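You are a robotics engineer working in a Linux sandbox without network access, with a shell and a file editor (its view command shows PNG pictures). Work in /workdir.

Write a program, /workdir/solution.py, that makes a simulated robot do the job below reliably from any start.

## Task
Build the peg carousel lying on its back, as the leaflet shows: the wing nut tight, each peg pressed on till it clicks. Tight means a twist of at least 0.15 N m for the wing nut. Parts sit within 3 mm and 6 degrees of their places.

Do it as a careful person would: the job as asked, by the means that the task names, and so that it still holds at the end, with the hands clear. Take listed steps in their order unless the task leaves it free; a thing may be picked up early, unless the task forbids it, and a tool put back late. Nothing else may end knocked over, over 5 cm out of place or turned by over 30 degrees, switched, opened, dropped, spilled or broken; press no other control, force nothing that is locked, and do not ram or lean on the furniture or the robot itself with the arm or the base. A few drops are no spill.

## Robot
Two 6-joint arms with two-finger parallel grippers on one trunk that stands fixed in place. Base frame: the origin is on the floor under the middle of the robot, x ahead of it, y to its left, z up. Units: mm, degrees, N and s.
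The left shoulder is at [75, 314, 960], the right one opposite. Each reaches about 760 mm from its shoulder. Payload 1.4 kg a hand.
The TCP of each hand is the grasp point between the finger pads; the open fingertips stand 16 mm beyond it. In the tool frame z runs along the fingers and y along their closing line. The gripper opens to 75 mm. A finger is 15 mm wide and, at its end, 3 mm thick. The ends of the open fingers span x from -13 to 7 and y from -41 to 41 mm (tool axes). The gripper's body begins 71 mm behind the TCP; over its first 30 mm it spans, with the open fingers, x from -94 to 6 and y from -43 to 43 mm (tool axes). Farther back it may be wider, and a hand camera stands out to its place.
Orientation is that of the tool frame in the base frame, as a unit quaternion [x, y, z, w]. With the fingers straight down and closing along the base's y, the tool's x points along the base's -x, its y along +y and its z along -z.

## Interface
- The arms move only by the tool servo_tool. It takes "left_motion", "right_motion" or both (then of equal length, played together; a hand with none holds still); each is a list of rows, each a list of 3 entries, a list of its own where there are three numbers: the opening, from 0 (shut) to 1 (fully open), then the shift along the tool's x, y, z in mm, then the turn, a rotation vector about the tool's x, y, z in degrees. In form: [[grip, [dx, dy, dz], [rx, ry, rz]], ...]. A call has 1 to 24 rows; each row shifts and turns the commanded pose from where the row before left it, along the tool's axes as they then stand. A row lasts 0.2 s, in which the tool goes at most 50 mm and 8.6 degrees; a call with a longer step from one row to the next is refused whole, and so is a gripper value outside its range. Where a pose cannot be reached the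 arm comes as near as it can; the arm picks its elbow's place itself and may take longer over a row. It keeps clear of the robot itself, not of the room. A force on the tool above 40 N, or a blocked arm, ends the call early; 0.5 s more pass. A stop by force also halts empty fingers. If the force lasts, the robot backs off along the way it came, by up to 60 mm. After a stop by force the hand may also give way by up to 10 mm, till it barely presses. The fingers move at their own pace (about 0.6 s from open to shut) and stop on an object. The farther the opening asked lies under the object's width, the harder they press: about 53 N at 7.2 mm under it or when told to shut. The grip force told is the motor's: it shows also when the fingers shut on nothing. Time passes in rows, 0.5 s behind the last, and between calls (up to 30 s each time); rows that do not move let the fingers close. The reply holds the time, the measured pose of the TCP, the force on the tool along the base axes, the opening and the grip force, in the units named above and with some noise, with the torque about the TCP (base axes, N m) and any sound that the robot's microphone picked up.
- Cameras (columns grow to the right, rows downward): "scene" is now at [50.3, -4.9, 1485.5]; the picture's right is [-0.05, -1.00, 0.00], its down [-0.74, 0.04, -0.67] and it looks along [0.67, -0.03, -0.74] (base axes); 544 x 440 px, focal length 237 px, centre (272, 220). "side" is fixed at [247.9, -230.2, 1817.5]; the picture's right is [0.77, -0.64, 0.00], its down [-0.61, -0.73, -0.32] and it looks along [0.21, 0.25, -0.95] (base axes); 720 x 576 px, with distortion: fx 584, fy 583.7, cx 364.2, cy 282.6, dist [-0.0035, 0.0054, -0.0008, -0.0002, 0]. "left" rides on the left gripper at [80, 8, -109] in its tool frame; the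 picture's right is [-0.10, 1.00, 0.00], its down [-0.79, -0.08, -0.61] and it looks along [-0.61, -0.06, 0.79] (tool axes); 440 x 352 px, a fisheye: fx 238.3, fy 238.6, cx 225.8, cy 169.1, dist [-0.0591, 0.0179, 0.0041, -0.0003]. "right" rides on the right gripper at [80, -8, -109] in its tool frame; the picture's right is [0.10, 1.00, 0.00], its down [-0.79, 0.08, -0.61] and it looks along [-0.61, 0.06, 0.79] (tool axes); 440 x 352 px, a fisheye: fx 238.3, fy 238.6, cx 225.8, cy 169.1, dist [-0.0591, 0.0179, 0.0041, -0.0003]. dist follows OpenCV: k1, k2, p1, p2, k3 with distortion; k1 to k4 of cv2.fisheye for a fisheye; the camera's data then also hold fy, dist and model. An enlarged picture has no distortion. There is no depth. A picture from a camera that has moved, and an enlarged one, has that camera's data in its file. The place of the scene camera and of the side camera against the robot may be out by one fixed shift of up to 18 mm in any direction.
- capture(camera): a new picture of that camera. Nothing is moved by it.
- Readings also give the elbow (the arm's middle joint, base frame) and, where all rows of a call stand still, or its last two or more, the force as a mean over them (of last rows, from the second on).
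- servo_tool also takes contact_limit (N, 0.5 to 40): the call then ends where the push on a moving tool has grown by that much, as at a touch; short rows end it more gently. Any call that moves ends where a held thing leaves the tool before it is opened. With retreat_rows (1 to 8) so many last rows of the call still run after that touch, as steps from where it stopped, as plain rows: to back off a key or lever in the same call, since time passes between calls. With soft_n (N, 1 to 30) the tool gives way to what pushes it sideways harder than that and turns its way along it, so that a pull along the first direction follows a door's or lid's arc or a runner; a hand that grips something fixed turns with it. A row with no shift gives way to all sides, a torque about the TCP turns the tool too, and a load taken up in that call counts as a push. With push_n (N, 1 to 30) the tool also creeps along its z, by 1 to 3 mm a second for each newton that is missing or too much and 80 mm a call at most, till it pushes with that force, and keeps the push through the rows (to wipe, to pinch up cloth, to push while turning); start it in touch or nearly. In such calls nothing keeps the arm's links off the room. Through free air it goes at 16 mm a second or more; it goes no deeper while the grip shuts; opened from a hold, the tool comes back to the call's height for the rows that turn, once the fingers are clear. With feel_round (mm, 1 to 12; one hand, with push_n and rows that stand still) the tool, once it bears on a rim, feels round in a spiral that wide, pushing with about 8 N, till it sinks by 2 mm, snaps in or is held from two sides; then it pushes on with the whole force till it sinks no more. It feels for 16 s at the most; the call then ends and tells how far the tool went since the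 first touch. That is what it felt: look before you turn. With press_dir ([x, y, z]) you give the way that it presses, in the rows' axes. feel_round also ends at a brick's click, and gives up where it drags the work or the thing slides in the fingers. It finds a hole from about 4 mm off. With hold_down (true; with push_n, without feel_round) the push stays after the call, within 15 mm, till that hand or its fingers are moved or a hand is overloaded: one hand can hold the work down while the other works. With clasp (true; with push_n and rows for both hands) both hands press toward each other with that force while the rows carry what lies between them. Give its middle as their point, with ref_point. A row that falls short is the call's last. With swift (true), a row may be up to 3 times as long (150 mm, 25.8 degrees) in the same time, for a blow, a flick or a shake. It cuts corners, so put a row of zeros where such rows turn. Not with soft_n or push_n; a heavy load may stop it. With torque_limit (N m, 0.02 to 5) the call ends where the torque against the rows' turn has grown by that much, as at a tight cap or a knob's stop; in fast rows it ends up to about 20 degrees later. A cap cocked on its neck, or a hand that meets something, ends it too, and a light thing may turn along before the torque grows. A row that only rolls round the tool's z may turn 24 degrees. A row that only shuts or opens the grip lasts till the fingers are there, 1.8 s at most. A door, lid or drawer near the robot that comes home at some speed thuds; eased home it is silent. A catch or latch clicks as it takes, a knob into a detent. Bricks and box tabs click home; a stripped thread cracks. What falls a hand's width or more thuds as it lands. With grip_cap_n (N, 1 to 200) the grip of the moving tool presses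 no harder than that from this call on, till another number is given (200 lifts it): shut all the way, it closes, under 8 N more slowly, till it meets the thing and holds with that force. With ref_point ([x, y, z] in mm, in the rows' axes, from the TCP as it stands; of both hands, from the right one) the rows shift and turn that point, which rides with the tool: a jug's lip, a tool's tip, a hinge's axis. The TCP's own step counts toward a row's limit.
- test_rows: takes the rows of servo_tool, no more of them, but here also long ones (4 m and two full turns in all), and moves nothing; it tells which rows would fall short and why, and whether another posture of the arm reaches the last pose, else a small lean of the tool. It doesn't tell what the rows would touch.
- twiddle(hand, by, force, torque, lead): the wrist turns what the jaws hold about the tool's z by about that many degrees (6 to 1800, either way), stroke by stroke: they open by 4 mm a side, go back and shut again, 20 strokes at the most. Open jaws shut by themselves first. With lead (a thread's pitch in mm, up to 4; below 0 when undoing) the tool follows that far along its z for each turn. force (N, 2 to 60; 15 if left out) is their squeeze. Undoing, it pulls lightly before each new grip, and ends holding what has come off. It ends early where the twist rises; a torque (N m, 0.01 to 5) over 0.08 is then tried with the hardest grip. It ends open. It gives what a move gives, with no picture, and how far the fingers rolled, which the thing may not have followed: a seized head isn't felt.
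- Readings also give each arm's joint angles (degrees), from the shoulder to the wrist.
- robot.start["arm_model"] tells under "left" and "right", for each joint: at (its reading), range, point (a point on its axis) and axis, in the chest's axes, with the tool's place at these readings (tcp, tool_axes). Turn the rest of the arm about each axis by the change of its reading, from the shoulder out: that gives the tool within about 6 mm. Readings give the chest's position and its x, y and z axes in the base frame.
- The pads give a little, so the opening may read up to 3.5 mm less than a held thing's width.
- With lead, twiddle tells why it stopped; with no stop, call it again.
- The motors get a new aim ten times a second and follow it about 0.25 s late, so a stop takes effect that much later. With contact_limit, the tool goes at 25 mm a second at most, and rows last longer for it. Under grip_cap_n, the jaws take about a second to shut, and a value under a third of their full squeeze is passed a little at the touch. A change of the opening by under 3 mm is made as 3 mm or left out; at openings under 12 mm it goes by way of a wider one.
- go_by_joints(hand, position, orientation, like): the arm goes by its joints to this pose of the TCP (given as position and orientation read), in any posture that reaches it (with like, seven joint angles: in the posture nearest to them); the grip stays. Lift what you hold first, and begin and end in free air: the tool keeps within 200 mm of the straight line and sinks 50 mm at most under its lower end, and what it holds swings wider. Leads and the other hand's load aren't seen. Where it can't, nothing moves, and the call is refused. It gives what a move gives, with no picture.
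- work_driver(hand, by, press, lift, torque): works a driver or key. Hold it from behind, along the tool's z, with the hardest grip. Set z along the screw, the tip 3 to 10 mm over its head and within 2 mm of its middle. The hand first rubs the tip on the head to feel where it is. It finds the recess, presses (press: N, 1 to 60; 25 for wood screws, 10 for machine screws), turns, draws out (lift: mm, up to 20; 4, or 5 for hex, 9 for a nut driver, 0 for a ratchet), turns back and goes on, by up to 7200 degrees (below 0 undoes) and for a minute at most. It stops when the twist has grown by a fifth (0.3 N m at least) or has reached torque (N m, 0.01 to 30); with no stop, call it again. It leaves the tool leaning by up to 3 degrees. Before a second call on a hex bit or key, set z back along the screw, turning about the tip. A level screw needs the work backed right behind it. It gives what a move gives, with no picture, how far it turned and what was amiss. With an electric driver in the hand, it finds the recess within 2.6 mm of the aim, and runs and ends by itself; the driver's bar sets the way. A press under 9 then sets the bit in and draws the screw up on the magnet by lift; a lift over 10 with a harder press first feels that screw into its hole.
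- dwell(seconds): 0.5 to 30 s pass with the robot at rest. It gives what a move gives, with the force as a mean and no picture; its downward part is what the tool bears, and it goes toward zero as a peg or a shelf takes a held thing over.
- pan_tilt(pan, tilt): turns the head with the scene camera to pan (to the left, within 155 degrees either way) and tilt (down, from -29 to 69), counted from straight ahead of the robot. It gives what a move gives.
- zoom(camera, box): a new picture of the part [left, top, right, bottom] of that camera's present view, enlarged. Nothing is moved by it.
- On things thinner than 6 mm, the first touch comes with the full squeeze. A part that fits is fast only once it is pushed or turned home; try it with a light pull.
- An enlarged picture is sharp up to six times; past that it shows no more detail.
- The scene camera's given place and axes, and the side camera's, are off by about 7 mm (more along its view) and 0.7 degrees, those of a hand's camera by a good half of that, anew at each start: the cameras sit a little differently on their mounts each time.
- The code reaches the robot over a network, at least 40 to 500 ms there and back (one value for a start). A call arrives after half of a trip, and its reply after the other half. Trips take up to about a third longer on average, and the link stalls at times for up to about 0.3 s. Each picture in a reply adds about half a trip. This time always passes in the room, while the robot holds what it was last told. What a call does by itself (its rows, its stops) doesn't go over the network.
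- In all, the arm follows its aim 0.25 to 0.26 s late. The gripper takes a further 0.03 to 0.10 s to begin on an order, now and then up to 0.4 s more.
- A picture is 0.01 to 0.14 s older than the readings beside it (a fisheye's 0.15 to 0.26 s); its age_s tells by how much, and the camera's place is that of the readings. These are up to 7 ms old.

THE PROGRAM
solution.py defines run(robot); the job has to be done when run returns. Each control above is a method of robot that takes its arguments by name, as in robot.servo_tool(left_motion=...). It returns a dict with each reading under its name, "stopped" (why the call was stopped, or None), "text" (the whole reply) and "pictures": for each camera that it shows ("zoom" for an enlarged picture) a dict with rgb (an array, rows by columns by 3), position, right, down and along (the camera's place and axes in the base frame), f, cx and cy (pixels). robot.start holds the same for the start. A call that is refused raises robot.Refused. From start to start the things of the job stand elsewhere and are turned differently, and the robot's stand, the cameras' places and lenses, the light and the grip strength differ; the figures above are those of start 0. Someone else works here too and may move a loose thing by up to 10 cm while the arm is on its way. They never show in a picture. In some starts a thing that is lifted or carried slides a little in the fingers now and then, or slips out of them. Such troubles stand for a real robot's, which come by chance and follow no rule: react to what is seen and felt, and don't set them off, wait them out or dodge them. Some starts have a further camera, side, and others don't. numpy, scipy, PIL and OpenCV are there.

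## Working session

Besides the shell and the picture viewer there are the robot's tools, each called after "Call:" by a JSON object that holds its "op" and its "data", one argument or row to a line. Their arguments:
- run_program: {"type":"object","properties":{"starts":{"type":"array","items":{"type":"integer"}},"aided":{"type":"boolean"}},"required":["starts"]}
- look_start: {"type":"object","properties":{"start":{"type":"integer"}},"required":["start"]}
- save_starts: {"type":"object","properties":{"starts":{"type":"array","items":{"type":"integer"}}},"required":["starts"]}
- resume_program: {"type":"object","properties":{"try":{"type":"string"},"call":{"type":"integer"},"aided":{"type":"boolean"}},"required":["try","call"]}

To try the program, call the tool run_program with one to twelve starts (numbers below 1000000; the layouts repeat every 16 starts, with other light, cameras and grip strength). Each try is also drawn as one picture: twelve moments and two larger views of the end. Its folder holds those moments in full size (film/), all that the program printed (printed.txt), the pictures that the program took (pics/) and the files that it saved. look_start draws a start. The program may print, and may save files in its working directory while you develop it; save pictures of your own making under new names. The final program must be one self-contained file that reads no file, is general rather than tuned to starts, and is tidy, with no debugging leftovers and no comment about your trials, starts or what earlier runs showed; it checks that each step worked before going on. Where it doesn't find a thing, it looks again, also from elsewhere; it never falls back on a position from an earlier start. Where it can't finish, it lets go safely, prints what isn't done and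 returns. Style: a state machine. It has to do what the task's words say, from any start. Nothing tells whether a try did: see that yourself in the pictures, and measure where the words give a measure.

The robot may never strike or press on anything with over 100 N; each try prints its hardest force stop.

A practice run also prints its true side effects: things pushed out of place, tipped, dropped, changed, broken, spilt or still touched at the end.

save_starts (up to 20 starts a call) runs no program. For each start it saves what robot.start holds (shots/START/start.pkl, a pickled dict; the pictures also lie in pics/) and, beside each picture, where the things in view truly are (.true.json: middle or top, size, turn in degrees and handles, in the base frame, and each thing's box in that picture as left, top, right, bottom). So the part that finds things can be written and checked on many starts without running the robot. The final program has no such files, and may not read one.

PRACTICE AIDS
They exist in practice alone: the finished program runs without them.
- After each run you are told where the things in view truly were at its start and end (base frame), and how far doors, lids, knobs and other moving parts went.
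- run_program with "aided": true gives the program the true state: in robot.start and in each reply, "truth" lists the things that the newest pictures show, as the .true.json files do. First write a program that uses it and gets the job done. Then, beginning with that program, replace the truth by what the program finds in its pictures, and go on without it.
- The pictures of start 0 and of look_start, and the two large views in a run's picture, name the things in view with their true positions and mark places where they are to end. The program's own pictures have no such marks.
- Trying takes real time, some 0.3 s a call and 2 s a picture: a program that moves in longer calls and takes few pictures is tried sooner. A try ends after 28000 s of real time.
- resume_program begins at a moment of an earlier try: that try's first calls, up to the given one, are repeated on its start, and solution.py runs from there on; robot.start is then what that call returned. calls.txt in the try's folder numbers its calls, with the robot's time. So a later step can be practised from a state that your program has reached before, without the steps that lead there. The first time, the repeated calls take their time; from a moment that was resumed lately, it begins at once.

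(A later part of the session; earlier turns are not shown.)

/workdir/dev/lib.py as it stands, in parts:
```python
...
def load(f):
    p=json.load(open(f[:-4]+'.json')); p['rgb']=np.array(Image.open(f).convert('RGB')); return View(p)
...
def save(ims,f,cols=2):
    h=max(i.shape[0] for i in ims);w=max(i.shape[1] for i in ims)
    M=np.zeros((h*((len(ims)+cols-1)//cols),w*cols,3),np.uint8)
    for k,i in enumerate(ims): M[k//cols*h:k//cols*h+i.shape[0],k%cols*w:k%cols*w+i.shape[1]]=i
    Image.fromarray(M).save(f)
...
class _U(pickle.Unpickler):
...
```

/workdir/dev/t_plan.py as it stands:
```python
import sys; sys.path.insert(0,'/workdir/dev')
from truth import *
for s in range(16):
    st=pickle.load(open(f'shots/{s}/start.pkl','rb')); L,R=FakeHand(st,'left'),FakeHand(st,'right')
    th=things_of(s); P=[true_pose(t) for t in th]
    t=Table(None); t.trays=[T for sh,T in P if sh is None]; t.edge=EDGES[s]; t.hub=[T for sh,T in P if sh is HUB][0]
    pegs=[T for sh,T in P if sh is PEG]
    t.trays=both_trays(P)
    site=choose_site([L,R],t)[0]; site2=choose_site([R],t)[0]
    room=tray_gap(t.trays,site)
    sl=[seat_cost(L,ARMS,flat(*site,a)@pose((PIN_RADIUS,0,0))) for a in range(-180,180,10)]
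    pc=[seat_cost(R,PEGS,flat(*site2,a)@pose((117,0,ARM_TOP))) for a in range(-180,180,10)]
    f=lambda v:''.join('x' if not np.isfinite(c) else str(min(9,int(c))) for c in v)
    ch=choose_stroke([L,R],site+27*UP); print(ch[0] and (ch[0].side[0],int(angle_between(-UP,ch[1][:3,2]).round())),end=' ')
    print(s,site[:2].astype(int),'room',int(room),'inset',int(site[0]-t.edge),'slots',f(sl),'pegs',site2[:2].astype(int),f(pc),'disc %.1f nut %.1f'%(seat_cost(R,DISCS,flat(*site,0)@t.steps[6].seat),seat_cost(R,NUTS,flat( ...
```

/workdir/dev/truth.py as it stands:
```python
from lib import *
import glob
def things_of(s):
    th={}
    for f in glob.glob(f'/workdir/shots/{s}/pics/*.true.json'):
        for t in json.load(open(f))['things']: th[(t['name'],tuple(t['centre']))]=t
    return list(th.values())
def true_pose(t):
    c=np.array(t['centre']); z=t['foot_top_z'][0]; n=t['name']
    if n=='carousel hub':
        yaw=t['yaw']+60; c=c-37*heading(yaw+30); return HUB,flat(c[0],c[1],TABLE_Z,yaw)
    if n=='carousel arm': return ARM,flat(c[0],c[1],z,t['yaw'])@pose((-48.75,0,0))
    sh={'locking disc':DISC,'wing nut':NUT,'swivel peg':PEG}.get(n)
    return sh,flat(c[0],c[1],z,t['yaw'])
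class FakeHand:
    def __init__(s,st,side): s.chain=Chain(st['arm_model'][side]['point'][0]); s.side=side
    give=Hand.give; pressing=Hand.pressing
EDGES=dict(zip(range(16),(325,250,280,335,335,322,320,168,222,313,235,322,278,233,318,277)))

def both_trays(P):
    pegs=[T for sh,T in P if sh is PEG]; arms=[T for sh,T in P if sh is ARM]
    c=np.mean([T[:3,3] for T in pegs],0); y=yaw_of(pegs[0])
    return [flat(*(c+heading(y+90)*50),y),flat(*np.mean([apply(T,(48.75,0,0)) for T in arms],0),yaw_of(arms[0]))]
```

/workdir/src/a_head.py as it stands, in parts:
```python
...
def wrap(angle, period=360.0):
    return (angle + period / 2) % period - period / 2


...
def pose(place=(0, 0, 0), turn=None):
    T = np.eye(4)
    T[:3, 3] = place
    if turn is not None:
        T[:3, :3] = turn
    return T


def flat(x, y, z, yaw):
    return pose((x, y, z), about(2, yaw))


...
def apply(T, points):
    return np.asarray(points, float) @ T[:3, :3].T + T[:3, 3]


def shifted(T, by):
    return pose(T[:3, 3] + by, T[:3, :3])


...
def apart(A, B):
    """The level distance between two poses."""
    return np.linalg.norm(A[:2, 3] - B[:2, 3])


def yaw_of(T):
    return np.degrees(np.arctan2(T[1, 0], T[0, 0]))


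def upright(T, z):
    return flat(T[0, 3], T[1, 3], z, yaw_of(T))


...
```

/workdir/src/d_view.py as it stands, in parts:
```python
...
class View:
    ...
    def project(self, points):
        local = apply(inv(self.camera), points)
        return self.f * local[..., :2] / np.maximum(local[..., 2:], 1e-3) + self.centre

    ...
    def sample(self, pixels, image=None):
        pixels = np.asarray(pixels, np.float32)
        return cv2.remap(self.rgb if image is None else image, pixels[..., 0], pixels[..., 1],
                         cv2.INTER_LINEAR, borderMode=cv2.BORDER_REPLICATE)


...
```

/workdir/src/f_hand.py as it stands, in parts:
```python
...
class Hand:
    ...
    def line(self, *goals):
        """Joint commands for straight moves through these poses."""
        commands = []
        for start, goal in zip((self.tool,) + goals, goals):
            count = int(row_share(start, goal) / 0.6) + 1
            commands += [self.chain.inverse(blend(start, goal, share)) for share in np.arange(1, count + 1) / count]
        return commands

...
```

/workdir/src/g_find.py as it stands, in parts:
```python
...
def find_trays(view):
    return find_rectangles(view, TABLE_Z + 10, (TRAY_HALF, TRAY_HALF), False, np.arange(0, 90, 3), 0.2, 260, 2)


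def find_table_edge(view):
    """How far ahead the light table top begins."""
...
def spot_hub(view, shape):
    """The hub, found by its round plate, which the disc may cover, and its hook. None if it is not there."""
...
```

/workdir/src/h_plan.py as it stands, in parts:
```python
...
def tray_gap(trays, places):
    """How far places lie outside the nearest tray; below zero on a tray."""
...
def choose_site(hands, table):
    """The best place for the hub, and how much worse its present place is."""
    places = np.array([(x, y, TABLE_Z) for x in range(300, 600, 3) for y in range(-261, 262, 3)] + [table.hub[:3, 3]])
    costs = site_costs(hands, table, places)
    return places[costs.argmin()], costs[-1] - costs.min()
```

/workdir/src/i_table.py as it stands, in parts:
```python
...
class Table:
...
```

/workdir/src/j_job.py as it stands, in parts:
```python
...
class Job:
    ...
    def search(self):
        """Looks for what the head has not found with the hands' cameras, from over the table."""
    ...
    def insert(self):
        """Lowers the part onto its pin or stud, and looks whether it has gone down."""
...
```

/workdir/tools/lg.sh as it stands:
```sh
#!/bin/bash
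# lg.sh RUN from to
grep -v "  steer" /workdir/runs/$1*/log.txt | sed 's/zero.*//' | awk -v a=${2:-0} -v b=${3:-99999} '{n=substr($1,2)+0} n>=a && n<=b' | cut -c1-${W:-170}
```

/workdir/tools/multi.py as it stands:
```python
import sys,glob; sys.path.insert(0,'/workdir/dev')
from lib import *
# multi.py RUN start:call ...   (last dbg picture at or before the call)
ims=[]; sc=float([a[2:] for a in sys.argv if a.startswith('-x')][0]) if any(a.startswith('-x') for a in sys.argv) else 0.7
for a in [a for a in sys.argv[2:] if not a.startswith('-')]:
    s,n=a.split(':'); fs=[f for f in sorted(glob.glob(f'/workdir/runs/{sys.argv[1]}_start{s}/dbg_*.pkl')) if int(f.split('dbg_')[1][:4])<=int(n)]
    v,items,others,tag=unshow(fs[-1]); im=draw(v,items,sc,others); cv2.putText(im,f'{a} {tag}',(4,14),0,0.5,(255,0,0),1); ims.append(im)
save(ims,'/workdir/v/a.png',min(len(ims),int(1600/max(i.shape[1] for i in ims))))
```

```bash
cd /workdir && cat > /tmp/plan2.py <<'E'
import sys; sys.path.insert(0,'/workdir/dev')
from truth import *
ims=[]
for s in (9,12,0,7):
    st=pickle.load(open(f'shots/{s}/start.pkl','rb')); L,R=FakeHand(st,'left'),FakeHand(st,'right')
    th=things_of(s); P=[true_pose(t) for t in th]
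    print(s,[(t['name'],t['centre'],t.get('size'),t['yaw']) for t in th if 'tray' in t['name']])
    t=Table(None); t.edge=EDGES[s]; t.hub=[T for sh,T in P if sh is HUB][0]; t.trays=both_trays(P)
    site=choose_site([L,R],t)[0]
    im=np.full((400,640,3),255,np.uint8); px=lambda p:(int(320-p[1]*0.6),int(400-(p[0]-100)*0.6))
    X,Y=np.meshgrid(100+(400-np.arange(400))/0.6,(320-np.arange(640))/0.6,indexing='ij')
    room=tray_gap(t.trays,np.dstack([X,Y,X*0]))
    im[room<0]=120; im[room>127]=(255,255,150); im[room>140]=(170,255,170)
    cv2.line(im,px((t.edge,-600)),px((t.edge,600)),(0,0,0)); cv2.line(im,px((t.edge+112,-600)),px((t.edge+112,600)),(150,150,150))
    cv2.circle(im,px(site),int(126*0.6),(255,0,0)); cv2.circle(im,px(site),2,(255,0,0),-1); cv2.circle(im,px(t.hub[:3,3]),3,(0,150,150),-1)
    for h in (L,R):
        for r in (440,500): cv2.circle(im,px(h.chain.base),int(r*0.6),(0,0,255))
    cv2.putText(im,f'{s} {site[:2]}',(4,14),0,0.5,(255,0,0),1); ims.append(im)
save(ims,'v/a.png',2)
E
python /tmp/plan2.py; python dev/t_plan.py | cut -c1-170
```

```text
9 [('peg tray', [515.0, -356.0, 746.0], [260.0, 270.0, 13.0], -86.0)]
12 [('peg tray', [493.0, -312.0, 746.0], [260.0, 270.0, 13.0], -96.0)]
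0 [('arm tray', [522.0, 328.0, 746.0], [260.0, 270.0, 13.0], -95.0)]
7 [('peg tray', [375.0, -420.0, 746.0], [260.0, 270.0, 13.0], -90.0)]
('l', 15) 0 [438  63] room 137 inset 113 slots xxx2000000000000000000000014xxxxxxxx pegs [438  63] 000000000000499xxxxxxxxxxxxxxxx99100 disc 0.9 nut 1.5
('r', 15) 1 [387 -21] room 160 inset 137 slots xx200000000011110000000001xxxxxxxxxx pegs [390 -24] 994000000000000011167887761110000149 disc 0.0 nut 1.0
('r', 15) 2 [399 -87] room 144 inset 119 slots x4101222222222222222221003xxxxxxxxxx pegs [ 420 -114] 000000000000000001111111110000000000 disc 0.0 nut 1.0
('r', 15) 3 [447  15] room 145 inset 112 slots xxx100000111111111111000002xxxxxxxxx pegs [447  15] 000000000000019999999999999999900000 disc 0.0 nut 1.0
('r', 15) 4 [447 -48] room 145 inset 112 slots xx3004222222222222222224014xxxxxxxxx pegs [471 -75] 000000000000013999999999999921000000 disc 0.0 nut 1.0
('r', 10) 5 [459 -30] room 142 inset 137 slots xx4102222222222222222222003xxxxxxxxx pegs [462 -30] 000000000000019999999999999995100000 disc 0.0 nut 1.0
('r', 15) 6 [432 -87] room 145 inset 112 slots xx23xx6333222222223337xx13xxxxxxxxxx pegs [ 459 -111] 000000000000001147999999851100000000 disc 0.0 nut 1.0
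('r', 0) 7 [ 306 -117] room 144 inset 138 slots x532211111111111111000003xxxxxxxxxxx pegs [ 351 -132] 000000000000000000000000000000039951 disc 0.0 nut 1.0
('r', 15) 8 [360  66] room 146 inset 138 slots xx3000000000000000000000002xxxxxxxxx pegs [360  66] 999930000000000159999999999999719999 disc 0.0 nut 1.0
('r', 15) 9 [ 426 -105] room 122 inset 113 slots xx1xxx953333333333339xxx53xxxxxxxxxx pegs [ 468 -102] 000000000000001599999999996100000000 disc 0.0 nut 1.0
('r', 15) 10 [372  36] room 165 inset 137 slots xx3000000000000000000000003xxxxxxxxx pegs [372  36] 999700000000000017999999999982103999 disc 0.0 nut 1.0
('r', 15) 11 [435 -57] room 144 inset 113 slots xx200222222222222222222102xxxxxxxxxx pegs [459 -69] 000000000000001699999999999610000000 disc 0.0 nut 1.0
('r', 15) 12 [390 -39] room 127 inset 112 slots xx100000011111111110000002xxxxxxxxxx pegs [390 -39] 974000000000000001113665211100000159 disc 0.0 nut 1.0
('r', 15) 13 [372  36] room 155 inset 139 slots xx3000000000000000000000003xxxxxxxxx pegs [372  36] 999700000000000017999999999982103999 disc 0.0 nut 1.0
('r', 15) 14 [432 -63] room 146 inset 114 slots xx201322222222222222222202xxxxxxxxxx pegs [456 -78] 000000000000001289999999997210000000 disc 0.0 nut 1.0
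('r', 15) 15 [390 -96] room 140 inset 113 slots x4001222222222222222221014xxxxxxxxxx pegs [417 -96] 000000000000000001111111110000000000 disc 0.0 nut 1.0
```

View /workdir/v/a.png

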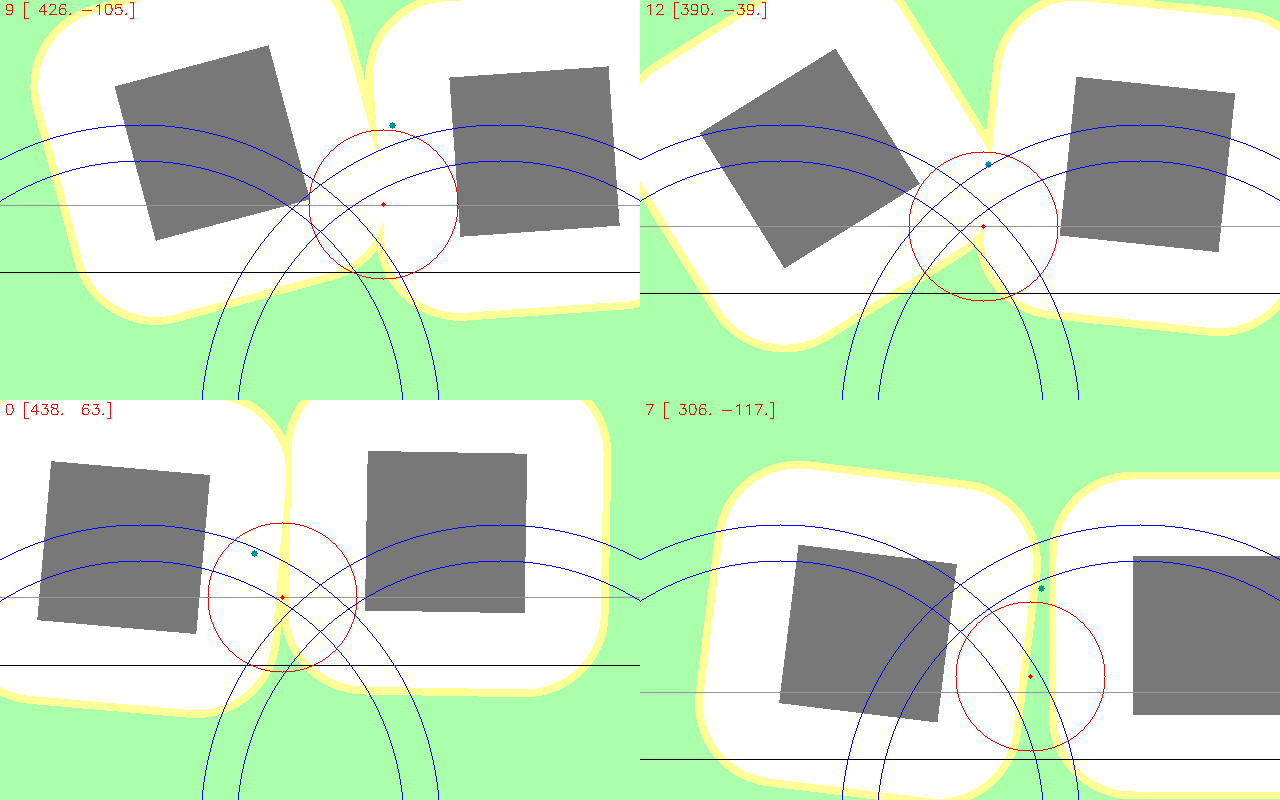

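```bash
cd /workdir && ls runs/039_start76 | grep -v -E "^(ck|dbg)_" ; ls runs/039_start76/pics | head -12; ls runs | grep -E "start(9|25|41|57|73|89)$"; cat > /tmp/tr.py <<'E'
import sys; sys.path.insert(0,'/workdir/dev')
from truth import *
import lib
for d in sorted(glob.glob('runs/039_start*'))+glob.glob('runs/037_start7[03]'):
    s=int(d.split('start')[1])%16
    f=sorted(glob.glob(d+'/ck_*.pkl'))[1]
    job,name=lib._U(open(f,'rb')).load(); t=job.table
    P=[true_pose(x) for x in things_of(s)]; hub=[T for sh,T in P if sh is HUB][0]
    e=(t.hub-hub)[:3,3]; out=[]
    for T in both_trays(P):
        m=min(t.trays,key=lambda U:apart(U,T)); out.append(np.r_[(m-T)[:2,3]-e[:2],wrap(yaw_of(m)-yaw_of(T),90)])
    print(d[5:],s,name,'hub err',e[:2],wrap(yaw_of(t.hub)-yaw_of(hub)).round(1),'trays rel',*out,'edge',t.edge-e[0]-EDGES[s], [ (np.array(x['centre'][:2])-min(both_trays(P),key=lambda U:np.linalg.norm(U[:2,3]-x['centre'][:2]))[:2,3]) for x in things_of(s) if 'tray' in x['name']])
E
python /tmp/tr.py
```

```text
calls.pkl
calls.txt
film
film.png
log.txt
pics
printed.txt
solution.py
000_left.json
000_left.png
000_right.json
000_right.png
000_scene.json
000_scene.png
000_side.json
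000_side.png
002_zoom.json
002_zoom.png
005_zoom.json
005_zoom.png
037_start73
039_start64 0 locate hub err [5.2 9.1] 0.1 trays rel [-4.5  4.3  1. ] [-6.7 -3.1  2. ] edge 1.8152969390654903 [array([0.5, 0. ])]
039_start71 7 locate hub err [12.  18.5] 0.1 trays rel [-7.   5.5  0. ] [-4.2 -0.6  1. ] edge 22.002387326840164 [array([0., 0.])]
039_start72 8 locate hub err [ 4.5 -5.7] 0.5 trays rel [-0.8  0.8  0. ] [-9.  -5.8 -1. ] edge 5.502453626166982 [array([-0.3,  0.1])]
039_start74 10 locate hub err [17.2 12.3] -0.1 trays rel [ 6.8 -8.7  0. ] [11.3  9.4 -1. ] edge -14.24241686106285 [array([0.1, 0.6])]
039_start76 12 locate hub err [12.5  6.7] -0.1 trays rel [10.1 -5.1  0. ] [-21.8  -7.7   1. ] edge -4.492434772252807 [array([-0.4, -0.4])]
039_start77 13 locate hub err [ 1.9 15.3] 0.2 trays rel [ 7.8 -2.5  0. ] [ 4.6  2.2 -1. ] edge -6.916120249292703 [array([0.5, 0.5])]
039_start78 14 locate hub err [22.5 -4.1] -0.1 trays rel [ 5.  -1.8  0. ] [12.   5.1 -1. ] edge 3.5192062647946614 [array([0.4, 0.2])]
039_start81 1 locate hub err [ 0.1 -2.3] -0.8 trays rel [-13.1  16.3   0. ] [-1.6 -4.5 -2. ] edge 27.88288406415677 [array([0., 0.])]
039_start82 2 locate hub err [11.8 -4.1] -0.2 trays rel [ 7.3 -1.  -2. ] [7.7 4.1 1. ] edge -5.753112881435982 [array([-0.5,  0. ])]
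039_start85 5 locate hub err [-10.5  14.8] -0.1 trays rel [ 6.9 -1.2  1. ] [7.8 4.2 0. ] edge 2.488269282235649 [array([ 0.4, -0.4])]
039_start86 6 locate hub err [-2.4 -1.8] -0.5 trays rel [-7.1  9.   1. ] [ -6.1 -13.7  -1. ] edge 8.422130770405829 [array([0.5, 0.5])]
039_start95 15 locate hub err [ 2.  -8.4] -0.2 trays rel [-19.    0.4   0. ] [-23.5   3.4  -1. ] edge -0.9749430677726991 [array([0.5, 0. ])]
037_start70 6 locate hub err [ 17.5 -18.1] -1.1 trays rel [ 5.1 -6.8 -2. ] [16.   8.6 -1. ] edge 4.5391508377921355 [array([0.5, 0.5])]
037_start73 9 locate hub err [-5.  -0.1] 0.7 trays rel [-5.9  2.8  2. ] [-8.2 -0.4  0. ] edge 9.991626871883227 [array([0.1, 0.7])]
```

```bash
cd /workdir && cat > /tmp/tr2.py <<'E'
import sys; sys.path.insert(0,'/workdir/dev')
from truth import *
ims=[]
for r in ('039_start76','039_start95','039_start81','039_start74'):
    fs=sorted(glob.glob(f'runs/{r}/pics/*_zoom.png')); vs=[(f,json.load(open(f[:-4]+'.json'))) for f in fs[:6]]
    f=[f for f,j in vs if j['position'][2]>1300][0]; v=load(f); print(f,v.size,v.f,v.camera[:3,3])
    im=cv2.resize(v.rgb,None,fx=1.4,fy=1.4).clip(0,255).astype(np.uint8)
    for T in find_trays(v):
        p=v.project(apply(T,[(133,133,0),(133,-133,0),(-133,-133,0),(-133,133,0)]))
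        cv2.polylines(im,[np.int32(((p+.5)*1.4-.5)*16)],True,(255,0,0),1,cv2.LINE_AA,4)
    ims.append(im[80:-130])
save(ims,'v/a.png',2)
E
python /tmp/tr2.py
```

```text
runs/039_start76/pics/008_zoom.png [544 440] 249.5 [  36.7    0.1 1469.6]
runs/039_start95/pics/009_zoom.png [544 440] 249.6 [  36.7   -0.1 1469.7]
runs/039_start81/pics/010_zoom.png [544 440] 250.7 [  36.6   -0.1 1469.6]
runs/039_start74/pics/010_zoom.png [544 440] 249.6 [  36.6    0.  1469.6]
```

View /workdir/v/a.png

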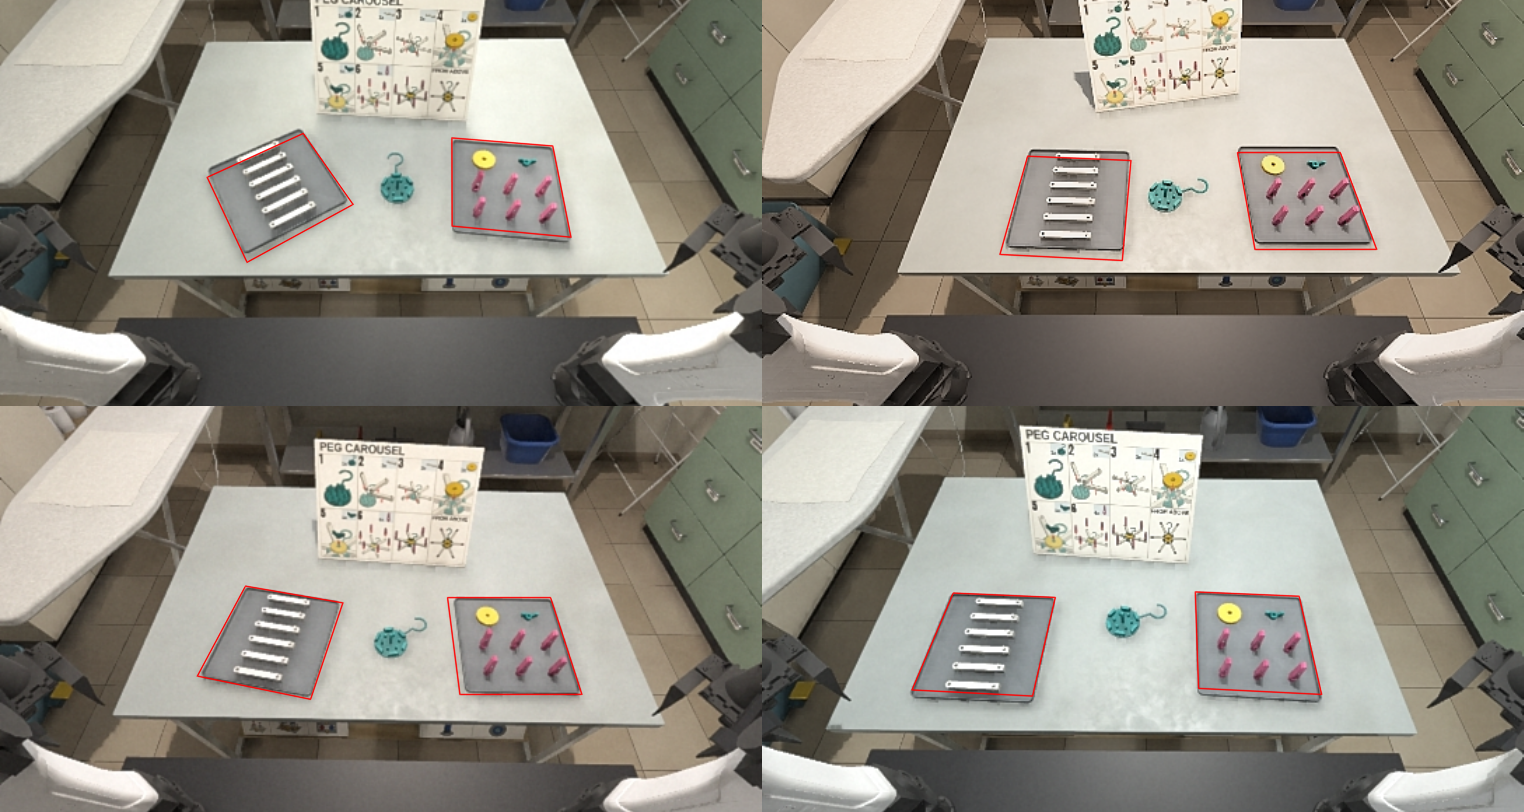

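```bash
cd /workdir && cat > /tmp/tr3.py <<'E'
import sys; sys.path.insert(0,'/workdir/dev')
from truth import *
def tray_sides(view, T):
    light = np.log(cv2.GaussianBlur(view.rgb.mean(2), (0, 0), 0.7) + 20)
    out, along = np.meshgrid(np.arange(100, 166, 0.5), np.arange(-100, 101, 4.0), indexing="ij")
    sides = []
    for yaw in (0, 90, 180, 270):
        side = upright(T, TABLE_Z) @ flat(0, 0, 0, yaw)
        far = apply(inv(side), view.camera[:3, 3])[0] < TRAY_HALF
        points = apply(side, np.dstack([out, along, np.full(out.shape, 12 if far else 0)]))
        profile = np.median(view.sample(view.project(points), light), axis=1)
        sides.append(out[ndimage.gaussian_filter1d(profile, 3, order=1).argmax(), 0])
    return np.array(sides)
ims=[]
for d in sorted(glob.glob('runs/039_start*'))+glob.glob('runs/037_start7[0359]')+glob.glob('runs/037_start6[78]'):
    s=int(d.split('start')[1])%16
    fs=sorted(glob.glob(f'{d}/pics/*_zoom.png')); vs=[f for f in fs[:8] if json.load(open(f[:-4]+'.json'))['position'][2]>1300]
    v=load(vs[0]); mid=load(vs[1])
    P=[true_pose(x) for x in things_of(s)]; hub=[T for sh,T in P if sh is HUB][0]
    def est():
        Ts=[];S=[]
        for T in find_trays(v):
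            sd=tray_sides(v,T); Ts.append(T@pose(((sd[0]-sd[2])/2,(sd[1]-sd[3])/2,0))); S.append((sd[:2]+sd[2:]))
        return Ts,np.array(S)
    Ts,S=est(); scale=S.mean()/265; dz=(v.camera[2,3]-746)*(1/scale-1)
    v.camera=shifted(v.camera,dz*UP); mid.camera=shifted(mid.camera,dz*UP)
    Ts,S2=est(); h=spot_hub(mid,HUB); e=(h-hub)[:3,3]; out=[]
    for T in both_trays(P):
        m=min(Ts,key=lambda U:apart(U,T)); out.append(np.r_[(m-T)[:2,3]-e[:2],wrap(yaw_of(m)-yaw_of(T),90)])
    print(d[5:],s,'dz %.0f'%dz,S2.ravel(),'hub err',e[:2],'trays rel',*out,'edge %.0f'%(find_table_edge(v)-e[0]-EDGES[s]))
E
python /tmp/tr3.py; python tools/multi.py 039 76:171 76:155 -x1.0
```

```text
hub 1.92 0.87 710 [0.9 1.1 1. ] [-0.6 -0.1 -0.9]
039_start64 0 dz 16 [267.  261.  261.5 271. ] hub err [12.3 10.7] trays rel [ 2.4 -1.9  1. ] [-2.3  3.3  2. ] edge 1
hub 1.84 0.85 713 [-1.   2.7 -0.6] [-0.2  0.2 -1.9]
039_start71 7 dz 11 [262.5 271.  269.5 256.5] hub err [16.1 17.4] trays rel [-4.4 -0.1  0. ] [-1.2  3.5  1. ] edge 20
hub 1.83 0.87 689 [ 1.3 -1.1  0.3] [0.3 0.6 0.4]
039_start72 8 dz 12 [256.5 269.5 263.  271.5] hub err [ 8.7 -5.1] trays rel [ 2.8 -2.9  0. ] [-6.3  0.6 -1. ] edge 3
hub 1.91 0.88 670 [-0.2 -6.2  7.5] [3.3 0.8 0.9]
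039_start74 10 dz 10 [270.5 282.  270.5 237.5] hub err [22.2 12.7] trays rel [ -1.6 -11.7   0. ] [25.7 14.  -1. ] edge -17
hub 1.85 0.84 678 [-5.3  2.9  4.9] [ 0.6 -1.9 -3. ]
039_start76 12 dz 14 [267.5 277.  247.5 268.5] hub err [18.4  6.2] trays rel [  4.3 -10.    0. ] [-10.8   2.    1. ] edge -6
hub 1.84 0.86 702 [-1.3  5.4 -0.2] [-0.4 -0.6 -4.8]
039_start77 13 dz -4 [260.5 271.5 259.5 268.5] hub err [ 0.5 15.1] trays rel [ 1.  -1.2  0. ] [-3.2  1.5 -1. ] edge -8
hub 1.90 0.87 883 [ 0.2 -0.2 -0.4] [-0.4  0.  -1.1]
039_start78 14 dz -10 [260.  270.  270.5 259. ] hub err [17.3 -3. ] trays rel [-4.4 -0.9  0. ] [ 0.7  1.3 -1. ] edge 5
hub 1.82 0.90 685 [-0.4  3.4  0. ] [ 0.3  0.4 -1.5]
039_start81 1 dz 24 [268. 258. 264. 271.] hub err [ 9.6 -2.8] trays rel [-7.6 -0.7  0. ] [ 4.5  3.9 -2. ] edge 24
hub 1.87 0.90 705 [ 1.8  0.7 -0.8] [-0.3 -0.8 -0.2]
039_start82 2 dz -3 [272.  261.5 256.  270.5] hub err [10.7 -3.9] trays rel [-1.9  1.2 -2. ] [-0.6  2.4  1. ] edge -7
hub 1.86 0.90 743 [ 2.5 -0.3  0. ] [0.5 0.5 0.9]
039_start85 5 dz -2 [270.5 262.5 259.  267.5] hub err [-11.3  14.8] trays rel [-0.9  0.7  1. ] [0.4 3.1 0. ] edge 3
hub 1.84 0.89 764 [1.9 1.6 1.3] [-0.   0.1 -2.3]
039_start86 6 dz 28 [268.  262.5 270.  261. ] hub err [12.1 -6.1] trays rel [-1.2 -4.1  1. ] [-1.1  4.4 -1. ] edge 4
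hub 1.89 0.91 707 [1.7 0.4 0.8] [ 0.5  0.2 -0.2]
039_start95 15 dz 2 [269.  259.5 261.  270. ] hub err [ 2.7 -8.5] trays rel [-2.2 -1.2  0. ] [-0.3  1.9 -1. ] edge -2
hub 1.85 0.86 830 [ 0.   3.1 -0.2] [ 0.   0.9 -2.3]
037_start75 11 dz -16 [261. 271. 269. 258.] hub err [12.4 10.1] trays rel [-4.2  0.9  0. ] [5.3 3.3 0. ] edge 4
hub 1.86 0.88 716 [ 1.4  1.6 -0.7] [ 0.4 -0.1  0.3]
037_start79 15 dz 2 [269.5 259.  270.5 260. ] hub err [ 8.  -6.4] trays rel [ 1.8 -0.1  0. ] [-3.2  1.4  2. ] edge -3
hub 1.82 0.86 817 [ 0.   2.4 -0.5] [-0.3 -0.5 -3.1]
037_start70 6 dz -18 [270.5 260.5 270.5 258.5] hub err [  8.3 -15.2] trays rel [-5.4 -1.3 -2. ] [ 3.   1.4 -1. ] edge 6
hub 1.88 0.83 868 [-0.5  1.9 -0.8] [ 0.1 -0.1 -2.2]
037_start73 9 dz 9 [269.5 261.5 269.5 259. ] hub err [-0.8 -1.1] trays rel [-1.8 -1.2 -1. ] [-4.2  3.7  0. ] edge 10
hub 1.79 0.84 874 [ 1.   5.4 -1. ] [ 0.2 -0.3 -3.6]
037_start68 4 dz -3 [268.5 259.  272.  260. ] hub err [ 3.5 -4.3] trays rel [-3.5 -1.7  0. ] [-0.8  1.8  0. ] edge -13
hub 1.86 0.88 742 [ 0.1  1.6 -0.5] [ 0.4  0.3 -0.4]
037_start67 3 dz -3 [270. 259. 272. 259.] hub err [ 12.3 -17.9] trays rel [-2.   0.5 -1. ] [-0.4  1.5  1. ] edge -11
```

```bash
cd /workdir && python tools/multi.py 039 74:280 74:299 86:302 86:322 71:127 71:145 64:611 85:597 85:617 85:774 81:17 82:356 -x0.9; for a in "74 262 281" "86 268 303" "71 112 128"; do set -- $a; echo == $1; W=150 tools/lg.sh 039_start$1 $2 $3 | grep -v -E "spot|seated|reset|STATE"; done
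```

```text
== 74
[264] sight 0.57 594 raw [-0.7  9.   2.9] now [0.9 0.1] 1.26 
[267] sight 0.87 312 raw [-5.1 19.4 -0.5] now [-5.  19.7] -3.12 
[267] grasp disc [ 506.5 -220. ] 0.00 [0. 0. 0.]
[269] sight 0.89 306 raw [1.  0.  0.1] now [1.  0.2] -1.34 
[276] grasp error [ 1.  -0.1 -0.5] [-0.   0.3  0.1]
[277] width 54.30
[280] TROUBLE the disc is not to be seen in the fingers
== 86
[280] held 0.44 118 [ 0.2 -0.1 -0.2] [-1.2 -0.6  0.1]
[281] hub fit 0.78 474
[281] measure off [-0.   1.8 16.7] [-0.8 -0.3  0.5] base 740.92 [0.9 1. ] TRUE [-10.2   2.6  22.2] tilt 4 
[281] landing [ 0.5 -0.6] [-1.4 -0.4  0.5]
[282] entered [ 1.1 -1.6  8.4] [-2.9  3.8  2.4]
[284] held 0.48 110 [ 0.9 -0.1  1.8] [-0.6 -0.5  0. ]
[285] hub fit 0.82 475
[285] measure off [ 1.4 -1.3 10.9] [-2.4  0.4  0.1] base 739.82 [1.1 1. ] TRUE [-9.1 -0.1 14.2] tilt 3 
[285] force [-2.4  3.1  4.9]
[288] held 0.43 118 [-2.7 -0.1  1.4] [-0.1  5.3  0.1]
[290] hub fit 0.74 517
[290] measure off [-1.  -2.2 29.9] [-3.1  5.6  0.1] base 740.89 [0.9 0.7] TRUE [-9.5 -1.9 32.2] tilt 3 
[297] held 0.46 112 [-0.3 -0.2  1.1] [-0.6 -0.2  0.1]
[298] hub fit 0.79 448
[298] measure off [-0.1  1.6 15.6] [-0.3  0.1  0.2] base 740.83 [0.9 0.8] TRUE [-9.3  2.2 20.2] tilt 9 
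[298] landing [ 0.4 -0.4] [-0.8 -0.1  0.2]
[299] entered [ 0.7  0.4 12.5] [-6.1  7.5  2.9]
[300] entered [ 0.4  0.6 12.3] [-2.   1.8  4.8]
[301] entered [ 0.4  0.7 12. ] [-2.4  2.5  6. ]
[302] TROUBLE the arm is not to be seen in the fingers
== 71
[114] sight 0.97 265 raw [ 1.  -1.8  3.8] now [ 0.9 -1.8] 0.52 
[114] grasp arm [319.8 209.1] 2.20 [  0. -22.   0.]
[118] sight 0.77 265 raw [0.1 2.6 3.5] now [1.1 2.1] -0.31 
[123] grasp error [ 0.8 -0.4  0.5] [ 0.2 -0.8 -0.4]
[124] width 12.90
[127] TROUBLE the arm is not to be seen in the fingers
```

View /workdir/v/a.png

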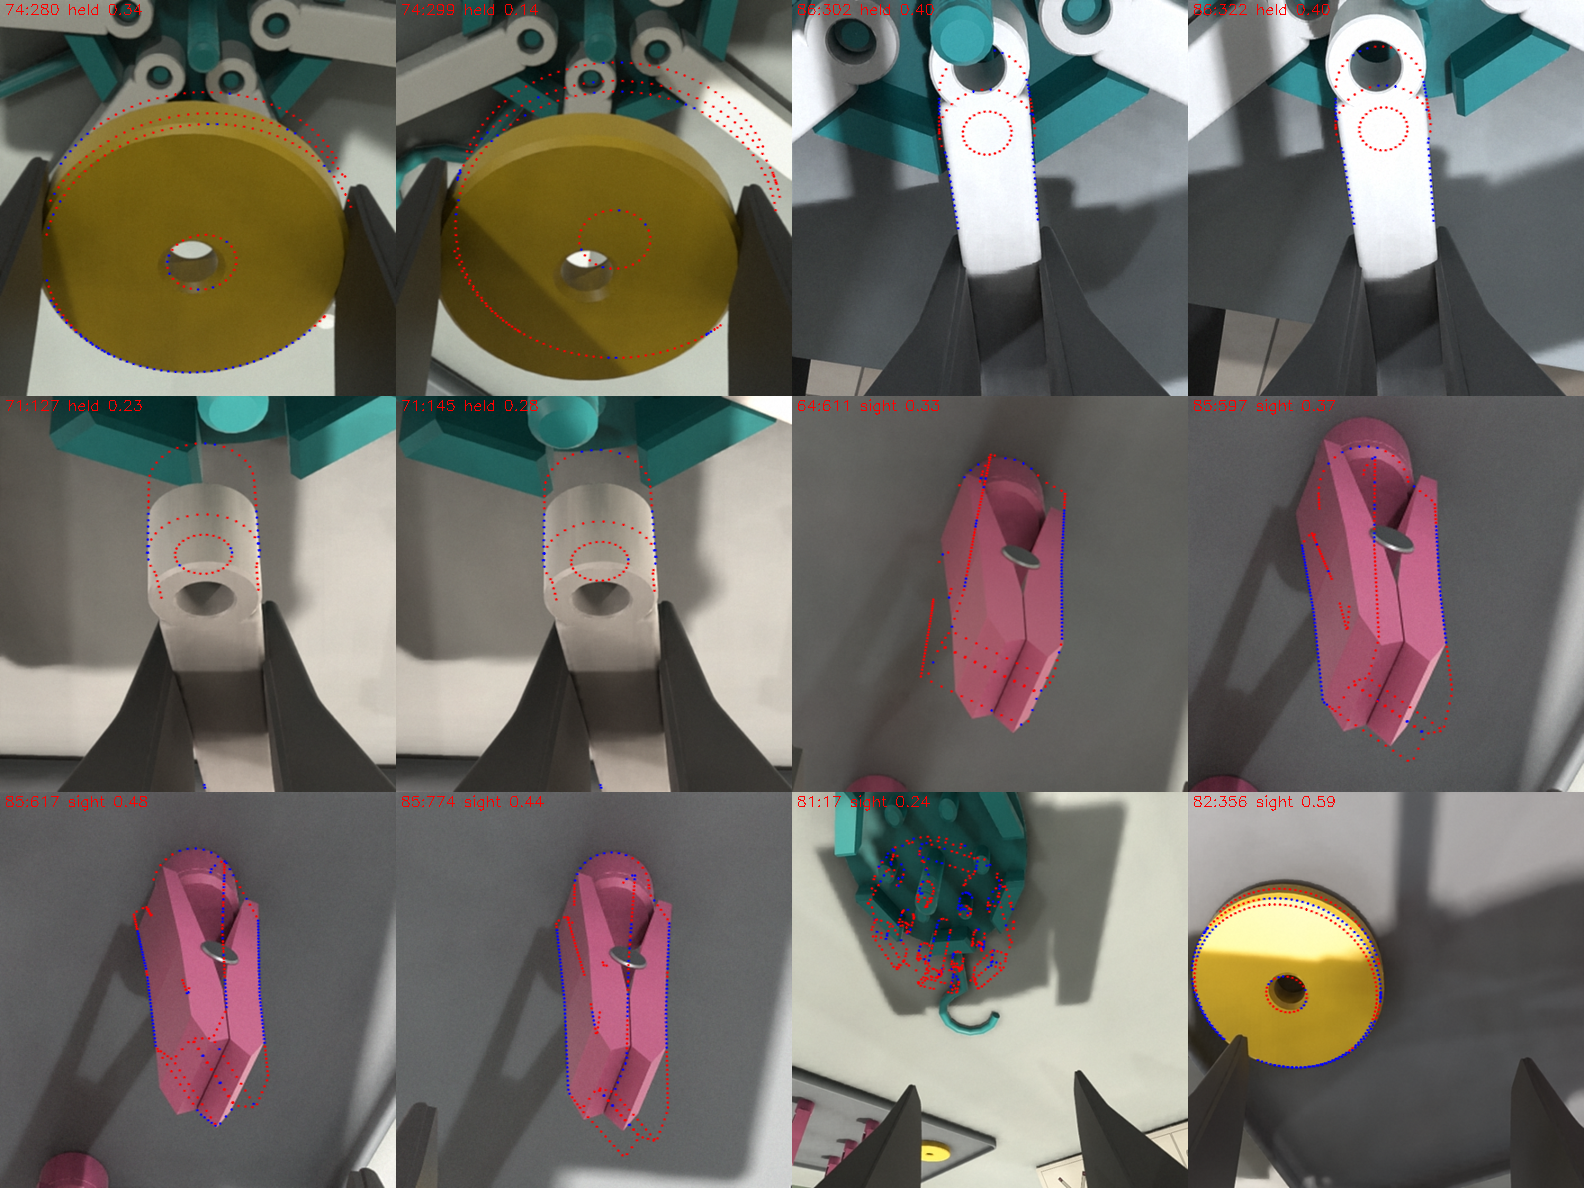

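```bash
cd /workdir && for a in "82 335 360" "78 190 226" "81 10 18"; do set -- $a; echo == $1; W=150 tools/lg.sh 039_start$1 $2 $3 | grep -v -E "spot|seated|reset|hub fit"; done; cat > /tmp/hs.py <<'E'
import re,glob,numpy as np
S={}
for d in glob.glob('runs/03[79]_start*'):
    kind=None
    for l in open(d+'/log.txt'):
        if ' plan ' in l and 'site' in l: kind=l.split()[2]
        g=re.search(r'\] held (\S+) (\d+)',l)
        if g: S.setdefault(kind,[]).append((float(g[1]),int(g[2])))
for k,v in S.items(): v=np.array(v); print(k,len(v),np.percentile(v[:,0],[0,1,2,5,10,25,50]).round(2),np.percentile(v[:,1],[0,5,50]))
E
python /tmp/hs.py
```

```text
== 82
[356] grasp error [ 4.1  6.6 -9.3] [ 1.3 -0.  -0.3]
[357] width 0.00
[357] TROUBLE the fingers have missed the disc
[357] STATE recover
[358] TRUTH [('carousel hub', [375.0, -60.0, 761.0], 24.0, 0), ('carousel arm', [334.0, -53.0, 754.0], 143.0, 0), ('carousel arm', [398.0, -25.0, 754.
== 78
[193] held 0.81 86 [-0.1  0.   0.1] [-0.   0.1  0.2]
[194] measure off [ 5.8  1.4 13.8] [-0.1 -0.5  2.7] base 738.60 [0.  0.4] TRUE [ 6.2  1.4 14. ] tilt 0 
[194] landing [4.5 1.2] [-0.2 -0.1  2.7]
[210] held 0.73 70 [-0.1  0.   0.2] [-0.1 -0.2  0.1]
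[211] measure off [-0.8 -0.1  7.7] [-0.2  1.1  2.8] base 738.74 [0.1 0.6] TRUE [0.3 0.2 6. ] tilt 2 
[211] landing [0.5 0.2] [-0.1  0.8  2.8]
[217] held 0.81 96 [ 0.1 -0.  -0.1] [ 0.2  0.2 -0.1]
[218] measure off [ 4.7  1.1 13.3] [0.1 0.3 1.9] base 740.68 [-0.3  0.9] TRUE [ 3.7  1.2 10.9] tilt 1 
[218] landing [3.5 0.8] [0.  0.6 1.9]
[224] held 0.82 96 [-0.1  0.   0.2] [ 0.  -0.1 -0. ]
[225] measure off [ 5.5  1.1 18.7] [ 0.2 -0.7  0.1] base 738.14 [0.1 0.4] TRUE [ 5.4  1.8 18. ] tilt 0 
[225] landing [2.  0.2] [-0.   0.2  0.1]
[225] TROUBLE the arm will not line up
[225] STATE recover
[226] STATE survey
== 81
[11] hub 1.71 0.86 725 [ 4.3  9.2 -7.6] [-1.4  0.3 -1.8]
[12] STATE plan
[12] plan arm [2.5] [467.8 -24.6] -81.81 site [414. -18.] 141.06 edge 278.00
[12] STATE locate
[17] TROUBLE a part is not where it was seen before
[17] STATE recover
[18] TRUTH [('carousel hub', [410.0, 3.0, 761.0], -135.0, 0), ('carousel arm', [372.0, 279.0, 758.0], -100.0, 0), ('carousel arm', [414.0, 272.0, 758.
[18] STATE survey
arm 620 [0.43 0.57 0.65 0.69 0.74 0.8  0.89] [ 44.  54. 100.]
disc 75 [0.5  0.51 0.52 0.53 0.54 0.58 0.65] [197.  210.7 227. ]
wing 72 [0.63 0.64 0.65 0.66 0.68 0.7  0.77] [157. 159. 162.]
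peg 452 [0.58 0.76 0.8  0.83 0.86 0.89 0.93] [48. 54. 76.]
```

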